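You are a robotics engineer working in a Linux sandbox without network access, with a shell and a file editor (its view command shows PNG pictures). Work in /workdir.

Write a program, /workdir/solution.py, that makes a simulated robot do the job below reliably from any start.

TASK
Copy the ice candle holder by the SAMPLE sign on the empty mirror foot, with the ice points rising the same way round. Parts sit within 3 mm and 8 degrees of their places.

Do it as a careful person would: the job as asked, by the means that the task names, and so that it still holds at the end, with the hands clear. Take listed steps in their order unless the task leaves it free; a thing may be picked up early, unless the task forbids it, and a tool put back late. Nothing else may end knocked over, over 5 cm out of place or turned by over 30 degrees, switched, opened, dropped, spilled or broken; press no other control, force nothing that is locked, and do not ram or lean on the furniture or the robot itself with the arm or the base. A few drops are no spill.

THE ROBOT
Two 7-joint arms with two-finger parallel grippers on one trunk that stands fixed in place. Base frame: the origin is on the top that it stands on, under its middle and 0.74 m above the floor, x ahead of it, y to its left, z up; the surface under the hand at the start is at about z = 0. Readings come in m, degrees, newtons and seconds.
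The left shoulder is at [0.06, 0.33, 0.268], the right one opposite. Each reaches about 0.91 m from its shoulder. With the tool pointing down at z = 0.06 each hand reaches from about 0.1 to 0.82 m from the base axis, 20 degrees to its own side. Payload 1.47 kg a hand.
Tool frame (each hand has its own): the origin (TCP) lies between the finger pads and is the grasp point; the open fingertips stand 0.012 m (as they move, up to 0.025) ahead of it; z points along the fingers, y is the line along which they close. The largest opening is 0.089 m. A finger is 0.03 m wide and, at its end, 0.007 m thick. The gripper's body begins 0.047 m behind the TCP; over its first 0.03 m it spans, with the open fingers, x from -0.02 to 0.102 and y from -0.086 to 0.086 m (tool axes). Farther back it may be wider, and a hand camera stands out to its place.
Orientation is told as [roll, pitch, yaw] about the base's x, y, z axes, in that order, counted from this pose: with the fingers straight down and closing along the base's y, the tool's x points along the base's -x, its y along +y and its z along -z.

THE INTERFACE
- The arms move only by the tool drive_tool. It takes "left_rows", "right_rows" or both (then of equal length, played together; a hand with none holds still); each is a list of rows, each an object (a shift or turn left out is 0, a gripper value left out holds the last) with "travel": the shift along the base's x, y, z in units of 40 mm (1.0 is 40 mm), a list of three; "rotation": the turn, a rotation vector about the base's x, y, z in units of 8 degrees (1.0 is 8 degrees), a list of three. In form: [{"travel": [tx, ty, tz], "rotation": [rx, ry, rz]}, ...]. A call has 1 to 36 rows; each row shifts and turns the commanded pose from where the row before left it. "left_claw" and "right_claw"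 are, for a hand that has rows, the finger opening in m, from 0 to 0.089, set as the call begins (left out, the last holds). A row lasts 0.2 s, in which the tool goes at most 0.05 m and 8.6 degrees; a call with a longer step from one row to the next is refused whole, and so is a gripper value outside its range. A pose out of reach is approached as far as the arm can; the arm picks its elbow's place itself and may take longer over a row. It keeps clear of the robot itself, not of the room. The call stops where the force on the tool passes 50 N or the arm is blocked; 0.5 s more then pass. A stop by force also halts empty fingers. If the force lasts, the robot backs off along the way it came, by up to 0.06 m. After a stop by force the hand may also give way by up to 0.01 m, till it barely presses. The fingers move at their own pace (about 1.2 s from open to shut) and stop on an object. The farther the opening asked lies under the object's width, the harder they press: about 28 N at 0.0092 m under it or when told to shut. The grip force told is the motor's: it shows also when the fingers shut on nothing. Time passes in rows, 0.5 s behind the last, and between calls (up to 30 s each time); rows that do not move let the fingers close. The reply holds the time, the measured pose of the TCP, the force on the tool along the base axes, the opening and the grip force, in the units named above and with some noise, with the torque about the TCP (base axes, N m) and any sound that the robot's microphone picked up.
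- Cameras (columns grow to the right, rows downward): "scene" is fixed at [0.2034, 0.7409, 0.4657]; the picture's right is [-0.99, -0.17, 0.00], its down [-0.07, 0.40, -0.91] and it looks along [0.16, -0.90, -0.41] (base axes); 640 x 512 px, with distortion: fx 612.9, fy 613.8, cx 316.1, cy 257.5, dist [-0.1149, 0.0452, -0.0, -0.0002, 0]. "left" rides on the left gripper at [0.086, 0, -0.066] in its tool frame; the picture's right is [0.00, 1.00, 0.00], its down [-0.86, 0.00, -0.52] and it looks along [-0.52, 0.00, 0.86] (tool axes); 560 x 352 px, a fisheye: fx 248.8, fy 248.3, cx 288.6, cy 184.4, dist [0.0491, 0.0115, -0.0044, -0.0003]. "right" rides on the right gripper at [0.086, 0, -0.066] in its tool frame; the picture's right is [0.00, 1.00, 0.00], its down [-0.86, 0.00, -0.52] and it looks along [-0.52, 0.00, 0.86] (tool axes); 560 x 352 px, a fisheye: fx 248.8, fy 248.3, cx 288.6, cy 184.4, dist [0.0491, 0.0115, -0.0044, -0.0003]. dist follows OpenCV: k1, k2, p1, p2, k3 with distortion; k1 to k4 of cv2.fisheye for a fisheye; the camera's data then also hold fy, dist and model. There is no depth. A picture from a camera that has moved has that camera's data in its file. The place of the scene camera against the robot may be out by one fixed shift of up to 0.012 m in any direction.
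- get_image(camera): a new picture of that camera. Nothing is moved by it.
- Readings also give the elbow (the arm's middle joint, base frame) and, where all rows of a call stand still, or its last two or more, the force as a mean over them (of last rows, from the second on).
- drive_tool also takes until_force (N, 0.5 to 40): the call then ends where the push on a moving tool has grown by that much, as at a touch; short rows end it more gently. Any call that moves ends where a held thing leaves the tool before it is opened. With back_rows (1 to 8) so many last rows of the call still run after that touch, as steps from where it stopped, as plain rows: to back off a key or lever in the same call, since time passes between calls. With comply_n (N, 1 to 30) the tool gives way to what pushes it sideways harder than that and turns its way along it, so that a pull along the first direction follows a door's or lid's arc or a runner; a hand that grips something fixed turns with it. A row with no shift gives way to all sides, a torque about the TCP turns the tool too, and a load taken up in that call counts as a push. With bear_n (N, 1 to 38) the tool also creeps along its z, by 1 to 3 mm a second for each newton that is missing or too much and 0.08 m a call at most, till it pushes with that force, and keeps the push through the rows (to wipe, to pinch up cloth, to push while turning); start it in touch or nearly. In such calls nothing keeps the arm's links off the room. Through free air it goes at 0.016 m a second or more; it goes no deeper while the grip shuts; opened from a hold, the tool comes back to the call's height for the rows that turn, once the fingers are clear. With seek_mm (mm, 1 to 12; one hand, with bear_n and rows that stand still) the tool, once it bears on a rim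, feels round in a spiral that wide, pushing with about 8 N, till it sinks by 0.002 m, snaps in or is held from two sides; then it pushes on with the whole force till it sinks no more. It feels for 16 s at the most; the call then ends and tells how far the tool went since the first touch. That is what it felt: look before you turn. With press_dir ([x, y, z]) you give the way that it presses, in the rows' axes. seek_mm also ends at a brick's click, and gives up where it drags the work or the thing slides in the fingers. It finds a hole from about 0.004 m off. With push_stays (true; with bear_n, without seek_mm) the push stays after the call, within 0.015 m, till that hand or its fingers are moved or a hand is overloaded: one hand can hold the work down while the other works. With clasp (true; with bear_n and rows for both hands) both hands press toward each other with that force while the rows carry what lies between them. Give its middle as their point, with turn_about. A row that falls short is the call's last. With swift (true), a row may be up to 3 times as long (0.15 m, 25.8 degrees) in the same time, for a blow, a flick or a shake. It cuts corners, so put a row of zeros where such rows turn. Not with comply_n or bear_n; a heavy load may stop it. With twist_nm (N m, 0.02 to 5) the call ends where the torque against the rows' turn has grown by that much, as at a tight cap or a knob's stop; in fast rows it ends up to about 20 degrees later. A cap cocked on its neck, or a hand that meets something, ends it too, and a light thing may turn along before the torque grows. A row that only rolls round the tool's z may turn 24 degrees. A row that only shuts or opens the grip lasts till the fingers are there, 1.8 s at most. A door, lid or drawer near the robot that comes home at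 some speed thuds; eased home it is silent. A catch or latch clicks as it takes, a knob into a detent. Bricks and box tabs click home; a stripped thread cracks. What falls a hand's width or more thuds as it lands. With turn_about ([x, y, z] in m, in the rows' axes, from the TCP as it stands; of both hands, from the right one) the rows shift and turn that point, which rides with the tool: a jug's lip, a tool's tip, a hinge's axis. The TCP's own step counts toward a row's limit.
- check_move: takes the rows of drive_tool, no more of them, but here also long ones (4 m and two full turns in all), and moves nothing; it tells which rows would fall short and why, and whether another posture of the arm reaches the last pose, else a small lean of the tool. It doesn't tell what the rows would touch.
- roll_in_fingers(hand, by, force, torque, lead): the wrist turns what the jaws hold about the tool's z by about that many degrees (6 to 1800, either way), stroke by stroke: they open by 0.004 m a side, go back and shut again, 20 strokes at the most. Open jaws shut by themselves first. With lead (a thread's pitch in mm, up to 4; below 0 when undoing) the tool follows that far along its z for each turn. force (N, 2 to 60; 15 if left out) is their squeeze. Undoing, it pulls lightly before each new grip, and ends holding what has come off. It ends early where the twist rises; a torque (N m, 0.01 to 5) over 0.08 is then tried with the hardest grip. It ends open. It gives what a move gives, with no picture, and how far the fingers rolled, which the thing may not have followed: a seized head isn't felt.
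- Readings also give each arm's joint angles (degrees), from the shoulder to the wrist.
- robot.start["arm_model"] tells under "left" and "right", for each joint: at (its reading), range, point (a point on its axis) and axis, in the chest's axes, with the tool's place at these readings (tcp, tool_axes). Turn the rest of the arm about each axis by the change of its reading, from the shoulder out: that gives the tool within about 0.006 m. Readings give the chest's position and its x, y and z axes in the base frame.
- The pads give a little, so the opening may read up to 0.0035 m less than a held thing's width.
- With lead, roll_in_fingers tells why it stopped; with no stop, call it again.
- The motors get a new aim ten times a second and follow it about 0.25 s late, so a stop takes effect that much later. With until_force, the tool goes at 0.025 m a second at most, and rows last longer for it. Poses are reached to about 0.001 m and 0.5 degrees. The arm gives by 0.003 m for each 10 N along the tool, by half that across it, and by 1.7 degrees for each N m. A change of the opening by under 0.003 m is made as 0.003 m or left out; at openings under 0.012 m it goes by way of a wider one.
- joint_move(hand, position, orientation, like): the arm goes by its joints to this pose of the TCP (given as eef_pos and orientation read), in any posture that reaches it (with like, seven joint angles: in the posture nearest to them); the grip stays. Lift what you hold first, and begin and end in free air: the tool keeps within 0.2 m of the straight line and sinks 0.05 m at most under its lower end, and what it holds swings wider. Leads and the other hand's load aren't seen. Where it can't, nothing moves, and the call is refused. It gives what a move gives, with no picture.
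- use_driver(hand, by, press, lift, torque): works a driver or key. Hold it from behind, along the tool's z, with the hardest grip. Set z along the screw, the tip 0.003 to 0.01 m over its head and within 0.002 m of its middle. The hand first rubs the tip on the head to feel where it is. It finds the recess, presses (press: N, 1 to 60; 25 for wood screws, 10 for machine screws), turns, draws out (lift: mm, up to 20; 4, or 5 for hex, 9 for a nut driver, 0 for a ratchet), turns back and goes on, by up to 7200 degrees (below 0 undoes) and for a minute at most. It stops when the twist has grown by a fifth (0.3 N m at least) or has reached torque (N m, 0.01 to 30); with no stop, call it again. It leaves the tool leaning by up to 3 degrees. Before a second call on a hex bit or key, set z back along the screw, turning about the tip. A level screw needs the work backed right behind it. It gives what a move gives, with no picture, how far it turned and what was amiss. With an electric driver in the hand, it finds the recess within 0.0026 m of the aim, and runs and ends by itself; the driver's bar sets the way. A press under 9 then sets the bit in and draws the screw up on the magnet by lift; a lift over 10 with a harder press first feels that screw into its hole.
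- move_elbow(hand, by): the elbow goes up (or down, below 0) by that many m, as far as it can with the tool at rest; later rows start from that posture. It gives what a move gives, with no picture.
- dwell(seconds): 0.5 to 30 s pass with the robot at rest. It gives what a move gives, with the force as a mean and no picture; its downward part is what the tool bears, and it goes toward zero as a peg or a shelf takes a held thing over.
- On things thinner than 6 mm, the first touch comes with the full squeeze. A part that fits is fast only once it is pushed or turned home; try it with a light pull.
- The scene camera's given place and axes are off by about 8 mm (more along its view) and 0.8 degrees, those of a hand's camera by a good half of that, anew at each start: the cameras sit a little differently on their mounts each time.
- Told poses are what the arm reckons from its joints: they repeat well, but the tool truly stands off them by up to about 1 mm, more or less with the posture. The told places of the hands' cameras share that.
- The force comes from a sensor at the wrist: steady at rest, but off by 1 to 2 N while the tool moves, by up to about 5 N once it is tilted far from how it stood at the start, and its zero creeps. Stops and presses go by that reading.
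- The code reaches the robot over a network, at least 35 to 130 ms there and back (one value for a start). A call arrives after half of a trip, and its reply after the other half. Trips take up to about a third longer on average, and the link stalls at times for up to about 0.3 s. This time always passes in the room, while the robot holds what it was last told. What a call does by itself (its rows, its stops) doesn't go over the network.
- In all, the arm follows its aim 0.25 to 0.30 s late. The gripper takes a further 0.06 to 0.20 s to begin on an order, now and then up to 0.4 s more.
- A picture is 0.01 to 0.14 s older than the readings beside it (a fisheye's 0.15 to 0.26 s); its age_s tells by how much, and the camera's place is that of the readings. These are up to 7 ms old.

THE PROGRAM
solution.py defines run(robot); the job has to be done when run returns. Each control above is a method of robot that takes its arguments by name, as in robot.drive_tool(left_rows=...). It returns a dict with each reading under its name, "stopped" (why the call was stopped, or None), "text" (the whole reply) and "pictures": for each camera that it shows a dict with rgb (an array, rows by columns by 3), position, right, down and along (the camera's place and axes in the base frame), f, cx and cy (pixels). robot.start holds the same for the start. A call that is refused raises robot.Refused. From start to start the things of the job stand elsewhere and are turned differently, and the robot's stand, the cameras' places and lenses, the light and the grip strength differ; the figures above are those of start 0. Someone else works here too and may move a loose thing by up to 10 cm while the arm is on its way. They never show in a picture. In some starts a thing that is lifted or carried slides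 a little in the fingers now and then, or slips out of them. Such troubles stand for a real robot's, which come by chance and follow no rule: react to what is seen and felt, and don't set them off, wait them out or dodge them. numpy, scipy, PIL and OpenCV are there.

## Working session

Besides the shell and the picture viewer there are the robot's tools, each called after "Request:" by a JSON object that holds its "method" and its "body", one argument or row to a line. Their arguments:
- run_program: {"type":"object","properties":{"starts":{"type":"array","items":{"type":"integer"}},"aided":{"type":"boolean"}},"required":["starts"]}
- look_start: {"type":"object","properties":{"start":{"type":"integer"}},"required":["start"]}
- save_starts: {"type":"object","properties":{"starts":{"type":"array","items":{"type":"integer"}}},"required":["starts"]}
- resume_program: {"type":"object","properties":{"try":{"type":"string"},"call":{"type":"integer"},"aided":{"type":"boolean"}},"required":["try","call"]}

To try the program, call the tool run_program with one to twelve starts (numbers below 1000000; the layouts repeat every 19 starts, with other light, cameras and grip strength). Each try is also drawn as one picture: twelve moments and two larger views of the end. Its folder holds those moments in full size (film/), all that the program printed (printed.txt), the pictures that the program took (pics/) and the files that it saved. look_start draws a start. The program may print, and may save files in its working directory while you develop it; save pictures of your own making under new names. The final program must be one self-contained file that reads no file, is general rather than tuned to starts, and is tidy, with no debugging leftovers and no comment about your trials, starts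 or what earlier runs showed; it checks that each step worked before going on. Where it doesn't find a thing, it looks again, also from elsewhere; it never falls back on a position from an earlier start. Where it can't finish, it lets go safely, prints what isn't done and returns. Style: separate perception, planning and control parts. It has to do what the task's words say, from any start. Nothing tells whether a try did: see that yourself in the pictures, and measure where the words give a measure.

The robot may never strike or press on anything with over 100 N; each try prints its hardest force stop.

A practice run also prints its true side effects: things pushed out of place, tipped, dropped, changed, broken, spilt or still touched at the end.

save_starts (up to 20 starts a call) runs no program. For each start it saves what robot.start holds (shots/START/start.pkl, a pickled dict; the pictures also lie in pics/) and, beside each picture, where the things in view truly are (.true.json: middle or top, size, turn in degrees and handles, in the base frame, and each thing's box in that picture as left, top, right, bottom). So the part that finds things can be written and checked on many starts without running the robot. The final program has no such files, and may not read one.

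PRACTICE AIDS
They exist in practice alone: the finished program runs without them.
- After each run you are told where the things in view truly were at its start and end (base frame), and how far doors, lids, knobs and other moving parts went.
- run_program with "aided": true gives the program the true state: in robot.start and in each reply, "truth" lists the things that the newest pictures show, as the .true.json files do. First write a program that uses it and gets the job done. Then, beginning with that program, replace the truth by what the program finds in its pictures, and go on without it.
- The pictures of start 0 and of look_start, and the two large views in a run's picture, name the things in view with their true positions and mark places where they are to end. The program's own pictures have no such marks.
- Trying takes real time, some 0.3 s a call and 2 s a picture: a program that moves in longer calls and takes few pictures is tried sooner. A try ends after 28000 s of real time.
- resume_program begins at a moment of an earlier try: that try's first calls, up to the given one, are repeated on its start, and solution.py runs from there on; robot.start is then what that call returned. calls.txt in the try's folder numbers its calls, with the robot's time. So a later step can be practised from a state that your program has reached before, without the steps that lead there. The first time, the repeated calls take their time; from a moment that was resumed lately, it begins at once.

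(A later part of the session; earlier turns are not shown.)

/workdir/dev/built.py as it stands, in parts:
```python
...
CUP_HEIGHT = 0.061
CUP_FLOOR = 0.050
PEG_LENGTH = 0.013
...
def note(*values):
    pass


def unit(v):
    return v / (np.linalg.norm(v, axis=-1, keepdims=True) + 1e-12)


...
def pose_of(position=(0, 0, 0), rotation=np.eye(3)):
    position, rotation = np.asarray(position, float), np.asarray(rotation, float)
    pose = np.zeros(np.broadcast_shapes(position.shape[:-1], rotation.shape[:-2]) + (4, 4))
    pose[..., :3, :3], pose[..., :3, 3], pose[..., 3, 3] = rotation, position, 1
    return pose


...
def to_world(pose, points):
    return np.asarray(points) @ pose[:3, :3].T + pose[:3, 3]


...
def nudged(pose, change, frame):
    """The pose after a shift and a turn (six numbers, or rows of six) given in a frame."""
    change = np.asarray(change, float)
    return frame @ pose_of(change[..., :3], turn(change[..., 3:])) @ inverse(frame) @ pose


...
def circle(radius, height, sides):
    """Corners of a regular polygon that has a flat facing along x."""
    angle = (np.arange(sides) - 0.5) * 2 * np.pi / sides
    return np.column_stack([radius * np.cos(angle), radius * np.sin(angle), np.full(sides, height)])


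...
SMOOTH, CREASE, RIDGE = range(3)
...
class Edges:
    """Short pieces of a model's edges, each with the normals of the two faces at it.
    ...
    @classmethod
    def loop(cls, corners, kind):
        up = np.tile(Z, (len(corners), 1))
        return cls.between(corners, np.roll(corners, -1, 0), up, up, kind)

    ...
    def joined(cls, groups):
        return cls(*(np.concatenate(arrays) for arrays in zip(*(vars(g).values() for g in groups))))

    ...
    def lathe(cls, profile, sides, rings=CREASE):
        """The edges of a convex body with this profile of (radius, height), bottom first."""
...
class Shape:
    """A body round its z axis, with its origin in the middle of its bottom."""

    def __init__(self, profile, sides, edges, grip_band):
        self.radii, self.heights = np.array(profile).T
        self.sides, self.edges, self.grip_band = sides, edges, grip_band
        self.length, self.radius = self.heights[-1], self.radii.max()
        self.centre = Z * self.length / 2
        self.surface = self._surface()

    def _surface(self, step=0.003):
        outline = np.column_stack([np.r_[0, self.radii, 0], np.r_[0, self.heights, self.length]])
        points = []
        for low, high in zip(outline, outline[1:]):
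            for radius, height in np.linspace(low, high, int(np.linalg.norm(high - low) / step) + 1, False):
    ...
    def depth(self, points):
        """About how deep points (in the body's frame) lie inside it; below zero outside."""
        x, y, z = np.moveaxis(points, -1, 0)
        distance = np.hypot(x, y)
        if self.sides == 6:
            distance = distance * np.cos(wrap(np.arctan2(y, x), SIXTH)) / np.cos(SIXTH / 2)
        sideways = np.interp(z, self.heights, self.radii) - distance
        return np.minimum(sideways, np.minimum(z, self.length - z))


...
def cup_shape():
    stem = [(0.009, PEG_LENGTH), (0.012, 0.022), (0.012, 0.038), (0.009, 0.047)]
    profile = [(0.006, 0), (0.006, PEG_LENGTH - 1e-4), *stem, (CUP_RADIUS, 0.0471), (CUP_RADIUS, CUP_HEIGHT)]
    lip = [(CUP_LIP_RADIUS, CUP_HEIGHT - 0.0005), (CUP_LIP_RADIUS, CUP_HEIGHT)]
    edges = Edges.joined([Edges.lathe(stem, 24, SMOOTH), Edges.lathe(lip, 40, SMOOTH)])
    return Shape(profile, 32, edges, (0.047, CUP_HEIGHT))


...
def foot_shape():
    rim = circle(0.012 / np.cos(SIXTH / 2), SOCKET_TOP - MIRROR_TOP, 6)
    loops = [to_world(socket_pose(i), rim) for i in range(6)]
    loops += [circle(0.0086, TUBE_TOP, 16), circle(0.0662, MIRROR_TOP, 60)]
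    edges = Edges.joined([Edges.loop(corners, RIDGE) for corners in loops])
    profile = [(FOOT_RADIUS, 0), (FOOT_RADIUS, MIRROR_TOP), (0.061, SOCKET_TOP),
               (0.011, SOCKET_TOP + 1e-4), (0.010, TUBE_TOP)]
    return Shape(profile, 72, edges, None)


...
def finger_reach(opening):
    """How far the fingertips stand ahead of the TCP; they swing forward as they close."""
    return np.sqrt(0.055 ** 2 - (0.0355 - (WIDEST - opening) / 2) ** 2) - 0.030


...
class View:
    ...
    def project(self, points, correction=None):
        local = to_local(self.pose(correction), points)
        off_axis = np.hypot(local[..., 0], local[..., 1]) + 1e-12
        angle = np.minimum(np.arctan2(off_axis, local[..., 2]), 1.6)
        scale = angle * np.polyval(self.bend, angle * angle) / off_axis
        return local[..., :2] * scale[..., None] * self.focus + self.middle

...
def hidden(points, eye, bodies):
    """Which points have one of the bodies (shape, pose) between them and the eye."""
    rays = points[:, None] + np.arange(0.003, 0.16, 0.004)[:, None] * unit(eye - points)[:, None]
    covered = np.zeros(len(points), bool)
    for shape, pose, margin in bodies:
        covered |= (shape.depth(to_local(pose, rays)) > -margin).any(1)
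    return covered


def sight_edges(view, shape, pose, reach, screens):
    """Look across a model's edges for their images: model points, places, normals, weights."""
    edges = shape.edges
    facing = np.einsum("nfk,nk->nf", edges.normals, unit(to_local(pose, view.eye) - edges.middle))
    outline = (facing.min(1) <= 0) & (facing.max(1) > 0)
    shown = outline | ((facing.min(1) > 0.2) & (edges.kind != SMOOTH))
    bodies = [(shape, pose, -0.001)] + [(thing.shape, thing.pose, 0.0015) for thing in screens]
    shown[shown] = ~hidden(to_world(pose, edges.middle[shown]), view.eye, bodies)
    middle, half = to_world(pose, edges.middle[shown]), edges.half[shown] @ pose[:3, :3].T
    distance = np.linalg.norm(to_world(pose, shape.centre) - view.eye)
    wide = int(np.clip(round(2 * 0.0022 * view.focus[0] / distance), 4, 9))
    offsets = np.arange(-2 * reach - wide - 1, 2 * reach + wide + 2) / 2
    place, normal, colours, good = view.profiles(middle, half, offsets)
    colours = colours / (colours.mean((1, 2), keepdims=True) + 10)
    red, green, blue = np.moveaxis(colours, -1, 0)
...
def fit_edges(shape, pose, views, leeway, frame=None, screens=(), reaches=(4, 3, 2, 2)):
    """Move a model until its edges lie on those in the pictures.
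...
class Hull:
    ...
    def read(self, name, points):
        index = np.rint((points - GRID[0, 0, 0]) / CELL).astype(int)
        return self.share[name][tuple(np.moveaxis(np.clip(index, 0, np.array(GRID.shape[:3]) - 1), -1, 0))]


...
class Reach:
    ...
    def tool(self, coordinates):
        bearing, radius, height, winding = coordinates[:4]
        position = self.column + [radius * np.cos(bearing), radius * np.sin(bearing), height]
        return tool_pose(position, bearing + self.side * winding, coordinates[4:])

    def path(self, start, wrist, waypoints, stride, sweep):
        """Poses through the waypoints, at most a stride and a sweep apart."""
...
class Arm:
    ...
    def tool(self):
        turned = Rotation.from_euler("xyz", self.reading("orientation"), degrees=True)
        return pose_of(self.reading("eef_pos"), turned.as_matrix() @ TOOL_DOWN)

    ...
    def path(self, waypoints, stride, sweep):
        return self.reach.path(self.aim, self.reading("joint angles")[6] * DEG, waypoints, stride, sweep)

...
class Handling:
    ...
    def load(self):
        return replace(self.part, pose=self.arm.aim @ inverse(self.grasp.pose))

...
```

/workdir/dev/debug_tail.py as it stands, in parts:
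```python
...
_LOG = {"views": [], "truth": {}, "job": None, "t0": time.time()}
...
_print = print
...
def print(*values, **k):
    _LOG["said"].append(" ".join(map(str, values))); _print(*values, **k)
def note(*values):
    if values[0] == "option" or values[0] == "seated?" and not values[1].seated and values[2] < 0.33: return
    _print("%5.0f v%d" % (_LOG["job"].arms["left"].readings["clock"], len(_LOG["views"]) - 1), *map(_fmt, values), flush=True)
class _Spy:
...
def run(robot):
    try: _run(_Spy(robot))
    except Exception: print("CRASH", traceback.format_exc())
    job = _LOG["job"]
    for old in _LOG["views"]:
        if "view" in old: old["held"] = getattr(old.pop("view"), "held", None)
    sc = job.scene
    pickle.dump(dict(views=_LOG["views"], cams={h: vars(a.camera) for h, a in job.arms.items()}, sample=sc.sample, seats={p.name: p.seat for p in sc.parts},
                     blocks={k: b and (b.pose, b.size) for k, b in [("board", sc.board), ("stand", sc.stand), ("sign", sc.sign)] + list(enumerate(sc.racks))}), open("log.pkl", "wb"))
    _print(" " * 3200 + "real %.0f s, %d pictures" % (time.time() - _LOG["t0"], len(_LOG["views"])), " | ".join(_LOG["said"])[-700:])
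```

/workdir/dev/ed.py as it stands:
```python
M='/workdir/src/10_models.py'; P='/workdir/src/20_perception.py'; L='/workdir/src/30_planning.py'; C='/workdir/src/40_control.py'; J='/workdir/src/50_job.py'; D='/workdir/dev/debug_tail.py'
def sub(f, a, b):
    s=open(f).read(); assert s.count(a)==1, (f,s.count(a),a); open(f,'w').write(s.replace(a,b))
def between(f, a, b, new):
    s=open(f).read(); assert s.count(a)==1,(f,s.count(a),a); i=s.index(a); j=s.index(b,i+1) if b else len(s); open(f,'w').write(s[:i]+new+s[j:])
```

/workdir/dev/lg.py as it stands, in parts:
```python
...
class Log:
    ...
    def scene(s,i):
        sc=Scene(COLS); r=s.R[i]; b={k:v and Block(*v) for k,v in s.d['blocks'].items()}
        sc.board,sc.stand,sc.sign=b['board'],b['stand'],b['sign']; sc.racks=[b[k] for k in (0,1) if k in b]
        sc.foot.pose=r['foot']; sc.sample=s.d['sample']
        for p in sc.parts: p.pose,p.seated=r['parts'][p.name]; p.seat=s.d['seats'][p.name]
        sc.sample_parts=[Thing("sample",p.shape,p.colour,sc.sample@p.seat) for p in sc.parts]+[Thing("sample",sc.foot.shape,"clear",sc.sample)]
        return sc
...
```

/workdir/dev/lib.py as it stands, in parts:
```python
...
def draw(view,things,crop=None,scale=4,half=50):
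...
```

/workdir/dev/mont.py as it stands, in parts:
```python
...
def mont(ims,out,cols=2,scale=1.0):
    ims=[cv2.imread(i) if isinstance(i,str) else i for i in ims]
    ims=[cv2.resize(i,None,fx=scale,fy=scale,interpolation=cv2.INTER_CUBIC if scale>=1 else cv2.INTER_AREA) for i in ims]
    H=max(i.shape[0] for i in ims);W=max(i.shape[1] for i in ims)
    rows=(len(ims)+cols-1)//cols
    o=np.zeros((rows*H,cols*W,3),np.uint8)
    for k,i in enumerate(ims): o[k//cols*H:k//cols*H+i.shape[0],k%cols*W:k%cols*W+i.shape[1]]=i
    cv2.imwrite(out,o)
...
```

```bash
cd /workdir/dev; python3 - <<'EOF'
from ed import *
sub(D,'''*map(_fmt, values), flush=True)''','''*map(_fmt, values), flush=True, file=_LOG.setdefault("file", None) or _LOG.__setitem__("file", open("notes.txt", "w")) or _LOG["file"])''')
sub(D,'''_LOG["said"].append(" ".join(map(str, values))); _print(*values, **k)''','''_LOG["said"].append(" ".join(map(str, values))); note("PRINT", *values)''')
sub(D,'''_print(" " * 3200 + "real''','''_print("real''')
EOF
cat > p.sh <<'EOF'
# usage: p.sh RUN [grep pattern] [width]
f=/workdir/runs/$1/notes.txt; [ -f $f ] || f=/workdir/runs/$1/printed.txt
grep -v '^$' $f | grep -E "${2:-.}" | sed 's/ ice point//; s/true tilt/tt/; s/^ *//' | cut -c1-${3:-200}
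EOF
sh p.sh 009_start15 "plan|Setb|down|grip|in hand|short|again|seated|SOUND" 190 | awk '/plan candle/{f=1} f' | head -40
```

```text
483 v83 plan candle cup seat 1440 right seat cost 1.88 open 0.063 len 0.013 pick [482.8 -202.8 79.6] yaw -145 lean [0.00 -0.00] place [375.1 2.4 90.1] yaw -178 lean [0.00 0.00]
496 v85 grip 0.0459 0.045 [0.03 0.08 -0.00] [0.00 0.00 0.00]
502 v86 in hand [-12.0 -0.14 2.5] [-0.04 -13.5 -0.00] 0.702 0.8197 0.0459 candle cu at [370.4 2.1 164.3] tilt 13.4 | err [-2.6 1.1 -3.7] tt 2
504 v87 in hand [0.07 0.06 0.06] [-0.02 0.18 -0.00] 0.8056 0.8056 0.0459 candle cu at [377.5 3.1 74.9] tilt 0.3 | err [-2.5 0.07 -4.1] tt 14
509 v87 down [-0.16 -0.07 9.4]
511 v87 down [-0.26 0.13 9.3]
517 v87 down [0.84 0.03 9.4]
519 v87 down [0.94 0.33 9.4]
525 v87 down [-1.3 -0.07 9.2]
526 v87 down [-1.1 0.33 9.2]
529 v88 in hand [-5.7 -0.10 0.89] [-0.01 -3.8 -0.00] 0.7823 0.875 0.0459 candle cu at [372.7 1.9 72.6] tilt 3.9 | err [-6.3 -0.11 -6.4] tt 12
536 v88 down [0.70 -0.52 -3.7]
540 v89 plan tea light seat 1008 right seat cost 3.84 open 0.056 len 0.009 pick [407.0 -265.5 41.3] yaw 151 lean [-0.00 0.00] place [375.9 2.9 102.8] yaw 152 lean [-0.00 0.00]
555 v91 grip 0.0369 0.038 [0.43 -0.60 0.18] [0.00 0.00 0.80]
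561 v92 in hand [0.47 -0.30 -1.4] [0.02 -0.09 0.00] 0.7172 0.7172 0.0369 tea light at [377.0 3.3 157.9] tilt 0.2 | err [2.0 -0.66 0.88] tt 0
563 v93 in hand [-0.20 -0.19 0.59] [0.03 0.60 -0.00] 0.8285 0.8285 0.0369 tea light at [378.1 2.5 112.2] tilt 0.4 | err [1.1 0.53 0.18] tt 0
569 v93 down [0.53 -0.18 -1.9]
574 v94 plan 90 mm clear seat 672 right seat cost 2.24 open 0.038 len 0.022 pick [323.2 -252.6 91.6] yaw 121 lean [-0.00 -15.0] place [383.6 -53.3 98.4] yaw 122 lean [-0.00 -15.0]
588 v96 grip 0.0205 0.02 [0.58 -0.16 0.19] [0.00 0.20 0.80]
593 v97 in hand [1.9 -0.12 -1.8] [-0.11 0.96 0.04] 0.3552 0.3552 0.0201 90 mm cle at [379.7 -47.2 183.8] tilt 0.8 | err [2.7 -1.2 0.81] tt 1 yawerr 1
596 v98 in hand [-0.43 -0.32 -0.22] [0.09 -0.34 -0.04] 0.3001 0.3001 0.0201 90 mm cle at [380.6 -47.5 86.0] tilt 0.3 | err [2.6 -1.5 0.02] tt 1 yawerr 1
601 v98 down [0.12 0.03 0.70]
606 v99 plan 102 mm teal seat 996 right seat cost 1.01 open 0.038 len 0.022 pick [315.1 -124.6 105.2] yaw -59 lean [0.00 0.00] place [337.9 -24.7 111.5] yaw -59 lean [0.00 -0.00]
622 v101 grip 0.0201 0.02 [0.46 0.09 0.33] [0.20 0.30 0.70]
627 v102 in hand [1.2 -1.4 10.0] [0.33 0.32 0.01] 0.4795 0.63 0.0201 102 mm te at [336.9 -24.2 178.2] tilt 0.3 | err [-0.13 1.8 2.2] tt 1 yawerr -1
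630 v103 in hand [0.05 -0.16 0.48] [0.27 -0.00 0.00] 0.6373 0.6373 0.0201 102 mm te at [334.4 -22.8 90.2] tilt 0.3 | err [-0.64 1.2 2.2] tt 1 yawerr -0
635 v103 down [0.09 0.27 2.6]
654 v107 seated? 42 mm cle at [333.7 24.6 37.6] tilt 0.0 | err [0.72 -0.36 -2.4] tt 0 yawerr 0 0.7367 [-0.06 0.02 1.2] 0.3275
654 v107 seated? 54 mm tea at [374.3 50.3 43.6] tilt 0.0 | err [0.30 0.28 -2.4] tt 0 yawerr 0 1.388 [0.83 -0.32 1.4] 0.4673
654 v107 seated? 66 mm cle at [416.8 28.0 49.6] tilt 0.0 | err [-0.20 -0.04 -2.4] tt 2 yawerr 0 0.9899 [1.9 0.26 2.2] 1.022
654 v107 seated? 78 mm tea at [418.7 -20.0 55.6] tilt 0.0 | err [0.71 0.99 -2.4] tt 0 yawerr 0 1.181 [0.15 -1.2 0.82] 1.164
654 v107 seated? 90 mm cle at [378.1 -45.6 61.6] tilt 0.0 | err [2.1 0.35 -2.4] tt 0 yawerr 1 0.9006 [-0.49 -1.1 1.6] 0.31
654 v107 seated? 102 mm te at [335.6 -23.3 67.6] tilt 0.0 | err [1.6 -0.33 -2.4] tt 0 yawerr 1 1.336 [-1.1 0.02 1.1] 0.3043
654 v107 seated? candle cu at [376.2 2.3 48.1] tilt 0.0 | err [5.2 0.32 2.1] tt 81 0.363 [-0.96 0.60 0.23] 1.03
654 v107 seated? tea light at [376.2 2.3 87.1] tilt 0.0 | err [-34.8 5.3 40.1] tt 73 0.2438 [0.19 0.15 0.47] 0.5043
Setback: the candle cup does not show in its seat.
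703 v121 seated? 42 mm cle at [333.5 24.7 39.2] tilt 0.0 | err [0.53 -0.31 -0.81] tt 0 yawerr -0 0.4454 [0.51 -0.37 1.2] 0.7053
703 v121 seated? 54 mm tea at [374.3 50.0 45.2] tilt 0.0 | err [0.35 -0.05 -0.81] tt 0 yawerr -0 1.398 [0.26 -0.37 1.4] 0.8563
703 v121 seated? 66 mm cle at [416.6 27.2 51.2] tilt 0.0 | err [-0.37 -0.76 -0.81] tt 2 yawerr -0 1.14 [1.3 0.81 2.4] 1.082
703 v121 seated? 78 mm tea at [418.1 -20.7 57.2] tilt 0.0 | err [0.10 0.26 -0.81] tt 0 yawerr -0 1.335 [0.84 -0.32 1.3] 0.5174
```

View /workdir/runs/009_start15/film.png

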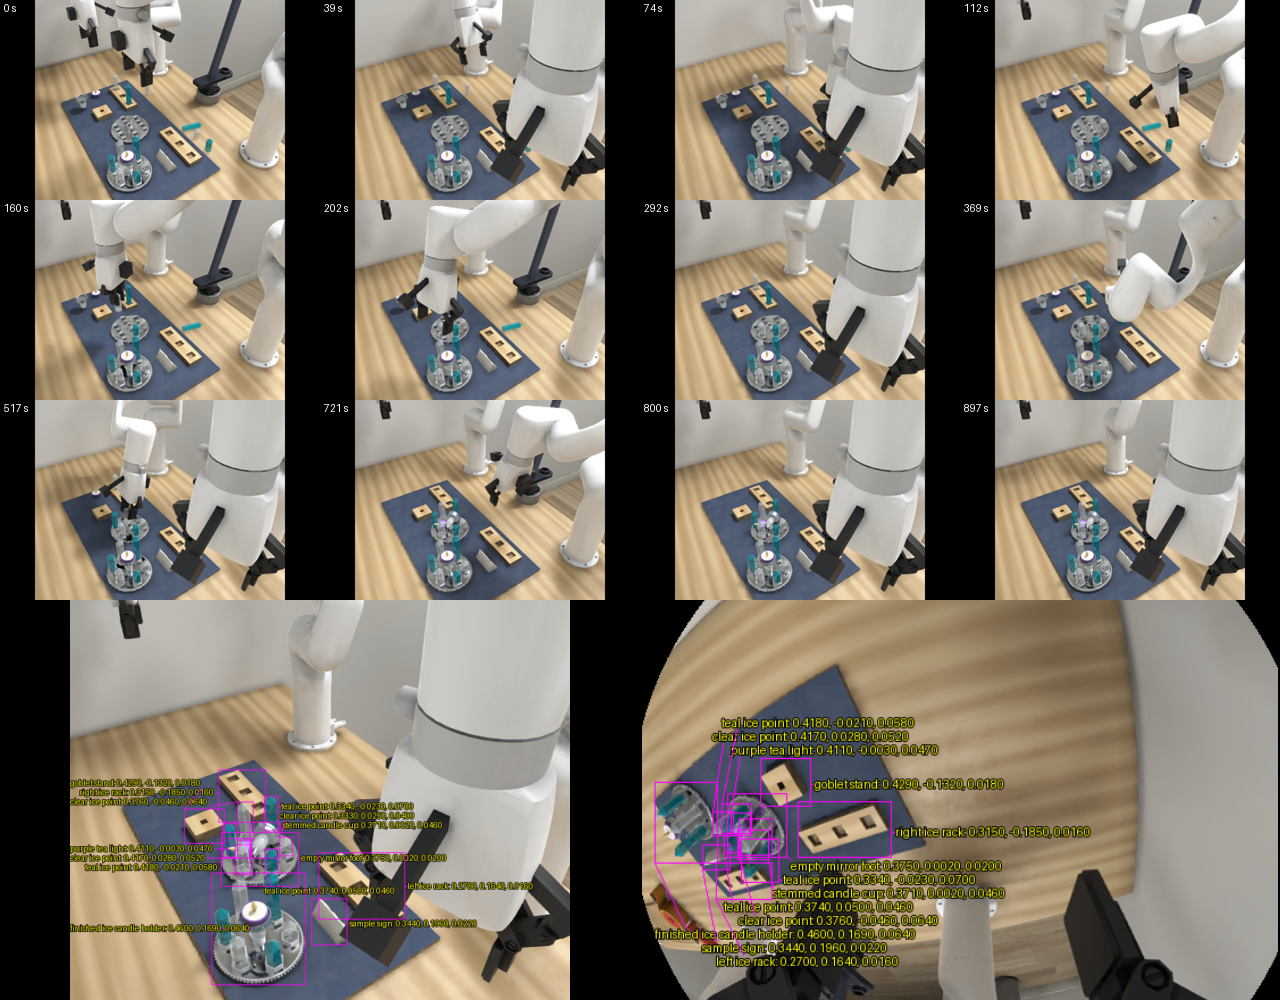

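```bash
cd /workdir/dev; cat t9.py; for s in 10 11 12 13 14 16 17; do echo == $s; sh p.sh 009_start$s "plan|down|in hand" 190 | awk '/plan/{f=0} /plan candle/{f=1;next} f' | sed -E 's/candle cu at \[[^]]*\]//' | awk '/down/{printf "%s ", $NF; next} {print}'; echo; done
```

```text
from lg import *
L=Log(sys.argv[1]); ims=[]
for i in map(int,sys.argv[2:]):
    sc=L.scene(i); v=L[i]; h=L.R[i].get('held')
    th=[(sc.foot.shape,sc.foot.pose)]; c=to_world(v.tool,0.03*Z)
    if h:
        p=[p for p in sc.parts if p.name==h[0]][0]; th.append((p.shape,v.tool@h[1]))
    else: th+=[(p.shape,p.pose) for p in sc.parts if p.pose is not None]
    ims+=[draw(v,[],c,3,80),draw(v,th,c,3,80)]
mont(ims[::2]+ims[1::2],'/workdir/v/a.png',len(ims)//2,1)
== 10
320 v53 in hand [-0.42 0.27 0.32] [0.07 -2.5 0.00] 0.7938 0.8913 0.0456  tilt 2.4 | err [-0.27 -0.12 0.50] tt 1
323 v54 in hand [-11.6 0.10 2.1] [0.01 -10.4 0.00] 0.6978 0.9071 0.0456  tilt 10.5 | err [-6.3 -0.77 -3.0] tt 3
8.5] 8.5] 8.7] 8.6] 8.3] 8.3] 347 v55 in hand [3.6 0.04 -1.5] [0.01 2.2 0.00] 0.926 0.926 0.0456  tilt 2.2 | err [-2.2 -0.45 -1.9] tt 13
10.9] 10.9] 11.1] 11.1] 10.6] 10.6] 10.9] 10.9] 10.5] 10.5] 9.7] 9.8] 9.1] 9.0] 8.2] 8.6] 408 v56 in hand [-0.85 -0.00 7.9] [-0.01 0.08 -0.00] 0.2453 0.6615 0.0448  tilt 0.1 | err [1.7 -0.21 -9.6] tt 12
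1.2] 
== 11
241 v36 in hand [1.9 0.18 -1.1] [0.12 0.99 0.00] 0.7309 0.7309 0.0458  tilt 1.0 | err [1.1 -0.93 2.0] tt 1
243 v37 in hand [-12.7 0.24 3.4] [-0.00 -14.2 0.00] 0.7285 0.8175 0.0458  tilt 14.2 | err [-4.7 -0.73 -2.8] tt 1
9.1] 9.0] 8.9] 8.7] 8.4] 8.3] 268 v38 in hand [-4.2 -0.02 -0.77] [-0.01 -3.5 -0.00] 0.8913 1 0.0458  tilt 3.5 | err [-5.2 0.37 -3.7] tt 10
8.6] 8.6] 8.8] 8.8] 8.3] 8.5] 8.6] 8.6] 8.6] 8.6] 8.6] 8.7] 8.4] 8.4] 8.6] 8.7] 331 v39 in hand [-2.5 0.15 -2.6] [-0.01 -3.2 -0.00] 0.9091 0.9091 0.0455  tilt 3.2 | err [-2.8 -0.20 -2.5] tt 7
10.2] 10.1] 10.1] 10.1] 9.8] 9.8] 10.1] 10.1] 10.2] 10.3] 10.1] 10.0] 10.2] 10.2] 10.3] 10.3] 9.4] 9.4] -0.64] 
== 12
839 v146 in hand [2.0 0.17 -1.3] [-0.07 1.1 0.00] 0.8033 0.8033 0.0464  tilt 0.7 | err [0.78 -0.14 2.0] tt 1
842 v147 in hand [-0.12 0.06 -0.05] [-0.05 -0.16 0.00] 0.8317 0.8317 0.0464  tilt 0.3 | err [1.5 0.40 2.2] tt 1
0.70] 
== 13
232 v36 in hand [1.7 -0.02 -0.94] [0.00 1.0 -0.00] 0.7784 0.7784 0.0452  tilt 1.1 | err [0.59 -0.40 1.7] tt 0
235 v37 in hand [1.1 0.04 -0.58] [-0.01 0.44 0.00] 0.6962 0.6962 0.0452  tilt 0.7 | err [1.7 -0.31 2.2] tt 1
1.5] 
== 14
323 v46 in hand [-1.4 0.47 -0.28] [-0.04 -3.6 -0.00] 0.7764 0.8621 0.0464  tilt 3.6 | err [0.52 -0.64 0.47] tt 0
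325 v47 in hand [-6.6 -0.22 0.69] [-0.02 -7.3 -0.00] 0.6817 0.8016 0.0464  tilt 7.5 | err [-1.9 -0.47 -0.92] tt 3
10.4] 10.2] 10.4] 10.4] 9.9] 9.9] 349 v48 in hand [-2.1 0.33 -0.91] [-0.02 -1.9 -0.00] 0.9969 0.9969 0.0464  tilt 2.0 | err [-2.3 0.31 -0.25] tt 8
10.4] 10.5] 10.6] 10.6] 10.4] 10.3] 10.5] 10.4] 10.5] 10.5] -1.3] 
== 16
244 v36 in hand [4.3 0.84 -2.2] [0.01 1.7 -0.00] 0.7704 0.7704 0.0457  tilt 1.8 | err [2.0 -0.91 3.1] tt 0
246 v37 in hand [0.48 0.01 -0.40] [0.00 0.06 -0.00] 0.7453 0.7453 0.0457  tilt 0.2 | err [2.4 -0.50 2.7] tt 2
2.3] 
== 17
236 v36 in hand [4.6 0.52 -1.9] [0.09 1.9 -0.00] 0.7628 0.7628 0.0452  tilt 2.1 | err [2.3 -0.79 2.5] tt 0
238 v37 in hand [-0.98 0.31 0.37] [0.01 -0.52 0.00] 0.779 0.779 0.0452  tilt 0.3 | err [1.1 -1.9 2.3] tt 2
1.7] 
```

```bash
cd /workdir/dev; cat > t16.py <<'EOF'
from lg import *
ims=[]
for a in sys.argv[1:]:
    run,i=a.split(':'); L=Log(run); i=int(i); sc=L.scene(i); v=L[i]; r=L.R[i]
    p=[p for p in sc.parts if p.name==r['held'][0]][0]; c=to_world(v.tool,0.03*Z)
    ims+=[draw(v,[],c,3,80),draw(v,[(p.shape,v.tool@r['held'][1]),(p.shape,v.tool@r['nominal'][1])],c,3,80)]
mont(ims[::2]+ims[1::2],'/workdir/v/a.png',len(ims)//2,1)
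EOF
python3 t16.py 009_start15:86 009_start16:36 009_start11:37
```

```text
(no output)
```

View /workdir/v/a.png

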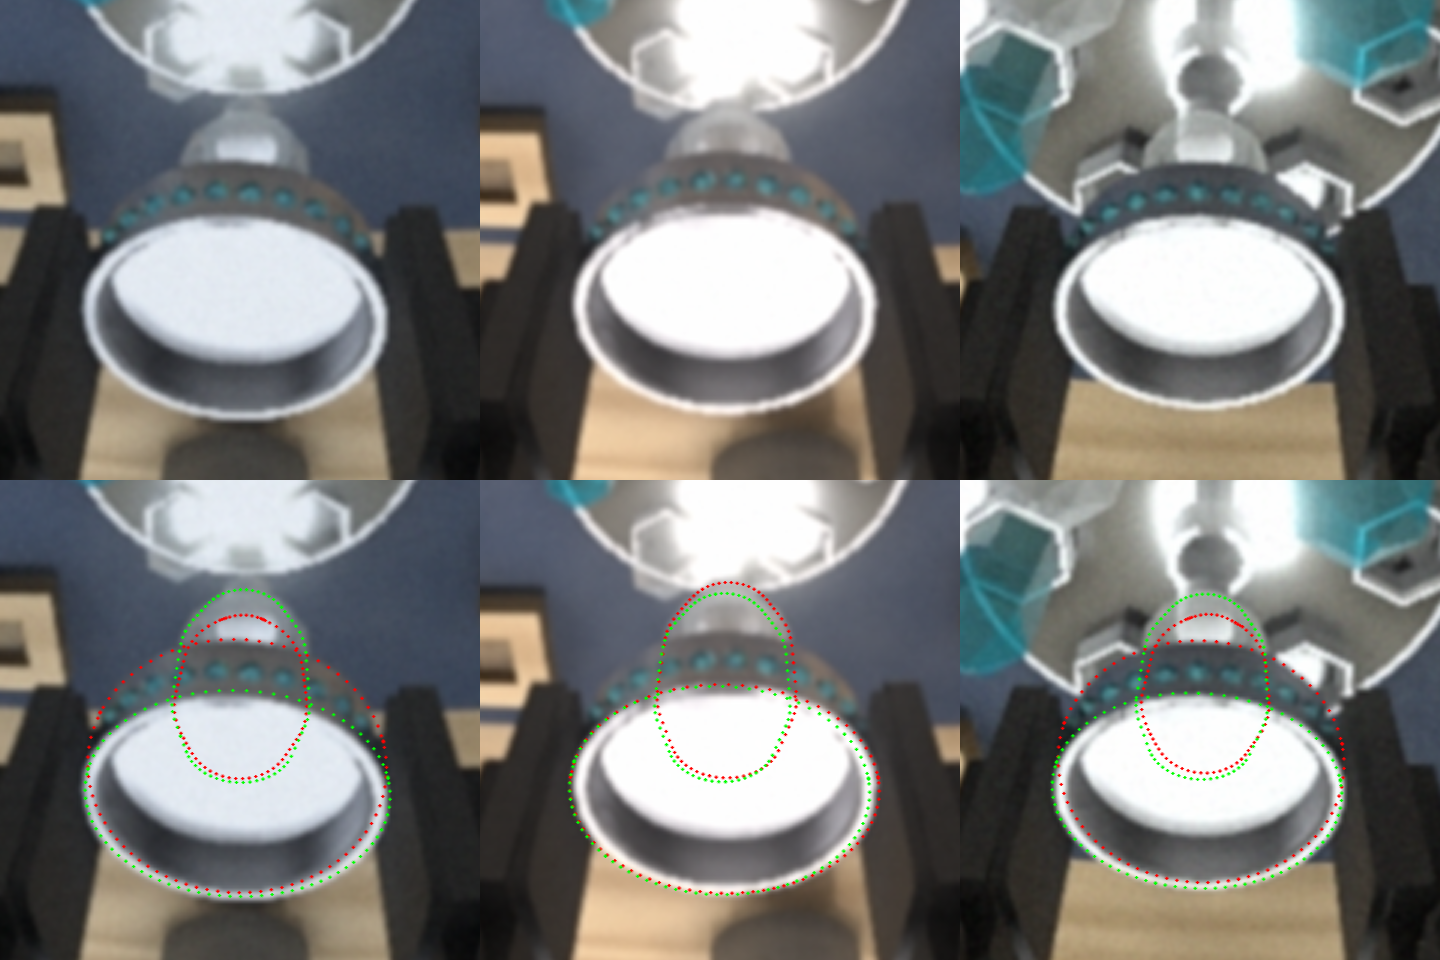

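```bash
cd /workdir/dev; cat > /tmp/e.py <<'EOF'
from ed import *
sub(M,'''    def loop(cls, corners, kind):
        up = np.tile(Z, (len(corners), 1))
        return cls.between(corners, np.roll(corners, -1, 0), up, up, kind)''','''    def loop(cls, corners, kind, facing=Z):
        """A closed line on a surface that faces a given way."""
        normals = np.broadcast_to(facing, corners.shape)
        return cls.between(corners, np.roll(corners, -1, 0), normals, normals, kind)''')
sub(M,'''    """A body round its z axis, with its origin in the middle of its bottom."""

    def __init__(self, profile, sides, edges, grip_band):''','''    """A body round its z axis, with its origin in the middle of its bottom.

    grip_band is the range of heights by which it can be held; hollow is the radius and floor of a recess.
    """

    def __init__(self, profile, sides, edges, grip_band=None, hollow=(0, np.inf)):''')
sub(M,"self.sides, self.edges, self.grip_band = sides, edges, grip_band","self.sides, self.edges, self.grip_band, self.hollow = sides, edges, grip_band, hollow")
sub(M,'''        return np.minimum(sideways, np.minimum(z, self.length - z))''','''        from_recess = np.maximum(distance - self.hollow[0], self.hollow[1] - z)
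        return np.minimum(np.minimum(sideways, from_recess), np.minimum(z, self.length - z))''')
sub(M,"Shape(profile, 72, edges, None)","Shape(profile, 72, edges)")
sub(M,"CUP_FLOOR = 0.050","CUP_FLOOR = 0.051")
sub(P,"np.arange(0.003, 0.16, 0.004)[:, None]","np.r_[0.003:0.03:0.0015, 0.03:0.16:0.004][:, None]")
sub(P,"bodies = [(shape, pose, -0.001)]","bodies = [(shape, pose, -0.0005)]")
EOF
python3 -c "exec(open('/tmp/e.py').read())"
cat > t17.py <<'EOF'
from lg import *
import os
if not os.path.exists('/tmp/held.pkl'):
    D=[]
    for run in [f'009_start{s}' for s in range(10,18)]:
        L=Log(run)
        for i,r in enumerate(L.R):
            if r.get('held'): D.append(dict(run=run,i=i,name=r['held'][0],view=L[i],nominal=r['nominal'][1],held=r['held'][1],truth=r['truth'],first=not L.R[i-1].get('held'),second=not L.R[i-2].get('held')))
    pickle.dump(D,open('/tmp/held.pkl','wb'))
D=pickle.load(open('/tmp/held.pkl','rb'))
if __name__=='__main__':
  D=[d for d in D if d['name']=='candle cup' and (d['first'] or d['second'])]
  def groups(q):
    ro,rr,rf,zf,rw,zw,rs,zs=q
    stem = [(0.009, PEG_LENGTH), (rs, zs), (rs, 0.038), (0.009, 0.047)]
    w=circle(rw,zw,40)
    return [Edges.lathe(stem,24,SMOOTH),Edges.lathe([(ro,CUP_HEIGHT-.0005),(ro,CUP_HEIGHT)],40,SMOOTH),Edges.loop(circle(rr,CUP_HEIGHT,40),RIDGE),Edges.loop(circle(rf,zf,40),CREASE),Edges.loop(w,CREASE,unit(w*[1,1,0]))]
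  def shape(q,k=None):
    s=cup_shape(); s.hollow=(0.0205,0.0505); g=groups(q); s.edges=Edges.joined(g if k is None else [g[k]]); return s
  q=np.array([.0229,.0215,.0205,.051,.0225,.047,.012,.022]); q0=q.copy()
  for it in range(4):
    S=shape(q); obs=[]; frames=[]
    for d in D:
        v=d['view']; fr=v.tool@pose_of((finger_reach(v.opening)-.008)*Z)
        f=fit_edges(S,v.tool@d['nominal'],[v],(0.001,0.001,0.001,0.005,0.02,0.005),fr); d['fit']=f; frames.append(fr)
        pts,found,n,w=sight_edges(v,S,f.pose,3,())
        idx=cKDTree(S.edges.middle).query(pts)[1]; obs.append((idx,found,n,w))
    def err(x):
        m=Edges.joined(groups(x[:8])).middle; out=[(x[:8]-q0)/0.001]
        for d,fr,(idx,found,n,w),c in zip(D,frames,obs,x[8:].reshape(-1,6)):
            v=d['view']; out+=[((v.project(to_world(nudged(v.tool@d['nominal'],c,fr),m[idx]))-found)*n).sum(1)*np.sqrt(w),c/[.0004,.0004,.0004,.005,.01,.001]]
        return np.concatenate(out)
    x=least_squares(err,np.r_[q,np.zeros(6*len(D))],x_scale=1e-3,loss='soft_l1',f_scale=.7,max_nfev=8).x; q=x[:8]; print(q*1000,np.mean([d['fit'].agreement for d in D]))
  print(x[8:].reshape(-1,6)*[1e3,1e3,1e3,57,57,57])
  ims=[draw(d['view'],[(S,d['fit'].pose)],to_world(d['view'].tool,0.03*Z),3,80) for d in D[::5]]
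  mont(ims,'/workdir/v/a.png',3,1)
EOF
python3 t17.py
```

```text
Traceback (most recent call last):
  File "/workdir/dev/t17.py", line 33, in <module>
    x=least_squares(err,np.r_[q,np.zeros(6*len(D))],x_scale=1e-3,loss='soft_l1',f_scale=.7,max_nfev=8).x; q=x[:8]; print(q*1000,np.mean([d['fit'].agreement for d in D]))
      ~~~~~~~~~~~~~^^^^^^^^^^^^^^^^^^^^^^^^^^^^^^^^^^^^^^^^^^^^^^^^^^^^^^^^^^^^^^^^^^^^^^^^^^^^^^^^^^^
  File "/workdir/dev/t17.py", line 31, in err
    v=d['view']; out+=[((v.project(to_world(nudged(v.tool@d['nominal'],c,fr),m[idx]))-found)*n).sum(1)*np.sqrt(w),c/[.0004,.0004,.0004,.005,.01,.001]]
                                                                             ~^^^^^
IndexError: index 499 is out of bounds for axis 0 with size 480
```

View /workdir/v/a.png

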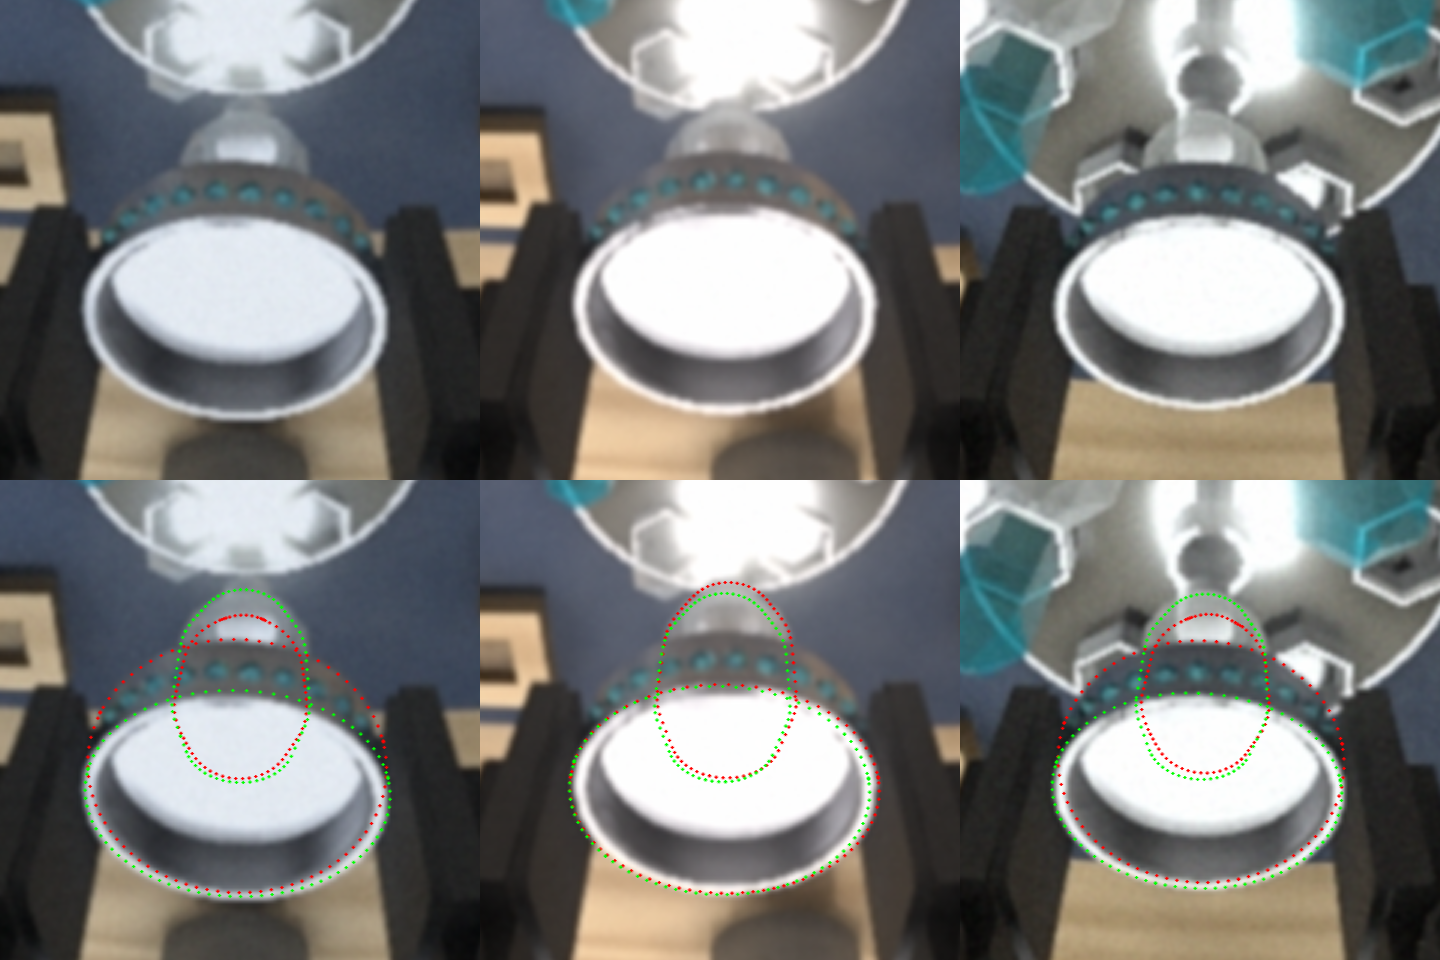

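```bash
cd /workdir/dev; sed -i 's/stem = \[(0.009, PEG_LENGTH), (rs, zs), (rs, 0.038), (0.009, 0.047)\]/stem = [(zs-.013, PEG_LENGTH), (rs, .0225), (rs, 0.038), (0.009, 0.047)]/' t17.py; python3 t17.py 2>&1 | tail -22
```

```text
[22.88 21.69 20.48 50.33 22.84 47.66 13.18 23.04] 0.5487264001800977
[22.83 21.67 20.41 50.36 22.84 47.71 13.25 23.24] 0.628676573355516
[22.84 21.64 20.36 50.39 22.78 47.64 13.27 23.24] 0.6307565586980141
[22.86 21.67 20.38 50.4  22.8  47.62 13.26 23.2 ] 0.6352943739636431
[[-1.08  0.3  -0.48  0.23  0.6   0.  ]
 [-1.39  0.37 -0.11  0.08  0.33  0.  ]
 [-0.24  0.15 -0.11  0.25 -0.    0.  ]
 [-0.19  0.22 -0.19  0.14  0.12  0.  ]
 [-0.34  0.16 -0.15 -0.1  -0.09 -0.  ]
 [-0.25  0.17 -0.25 -0.14 -0.08 -0.  ]
 [-0.36 -0.06  0.01  0.01  0.02 -0.  ]
 [-0.28 -0.01 -0.11 -0.01  0.11 -0.  ]
 [-0.85  0.41 -1.34 -0.11  0.03  0.  ]
 [-1.18  0.38 -0.96 -0.12 -0.11  0.  ]
 [-0.95 -0.16 -0.09 -0.54 -0.03  0.  ]
 [-1.03 -0.1  -0.1  -0.19  0.66 -0.  ]
 [ 0.63  0.71 -0.29  0.02 -0.06 -0.  ]
 [ 0.54  0.69 -0.18 -0.02 -0.22 -0.  ]
 [ 0.68  0.67 -0.    0.16  0.19 -0.  ]
 [ 0.76  0.77 -0.14  0.07  0.18 -0.  ]]
```

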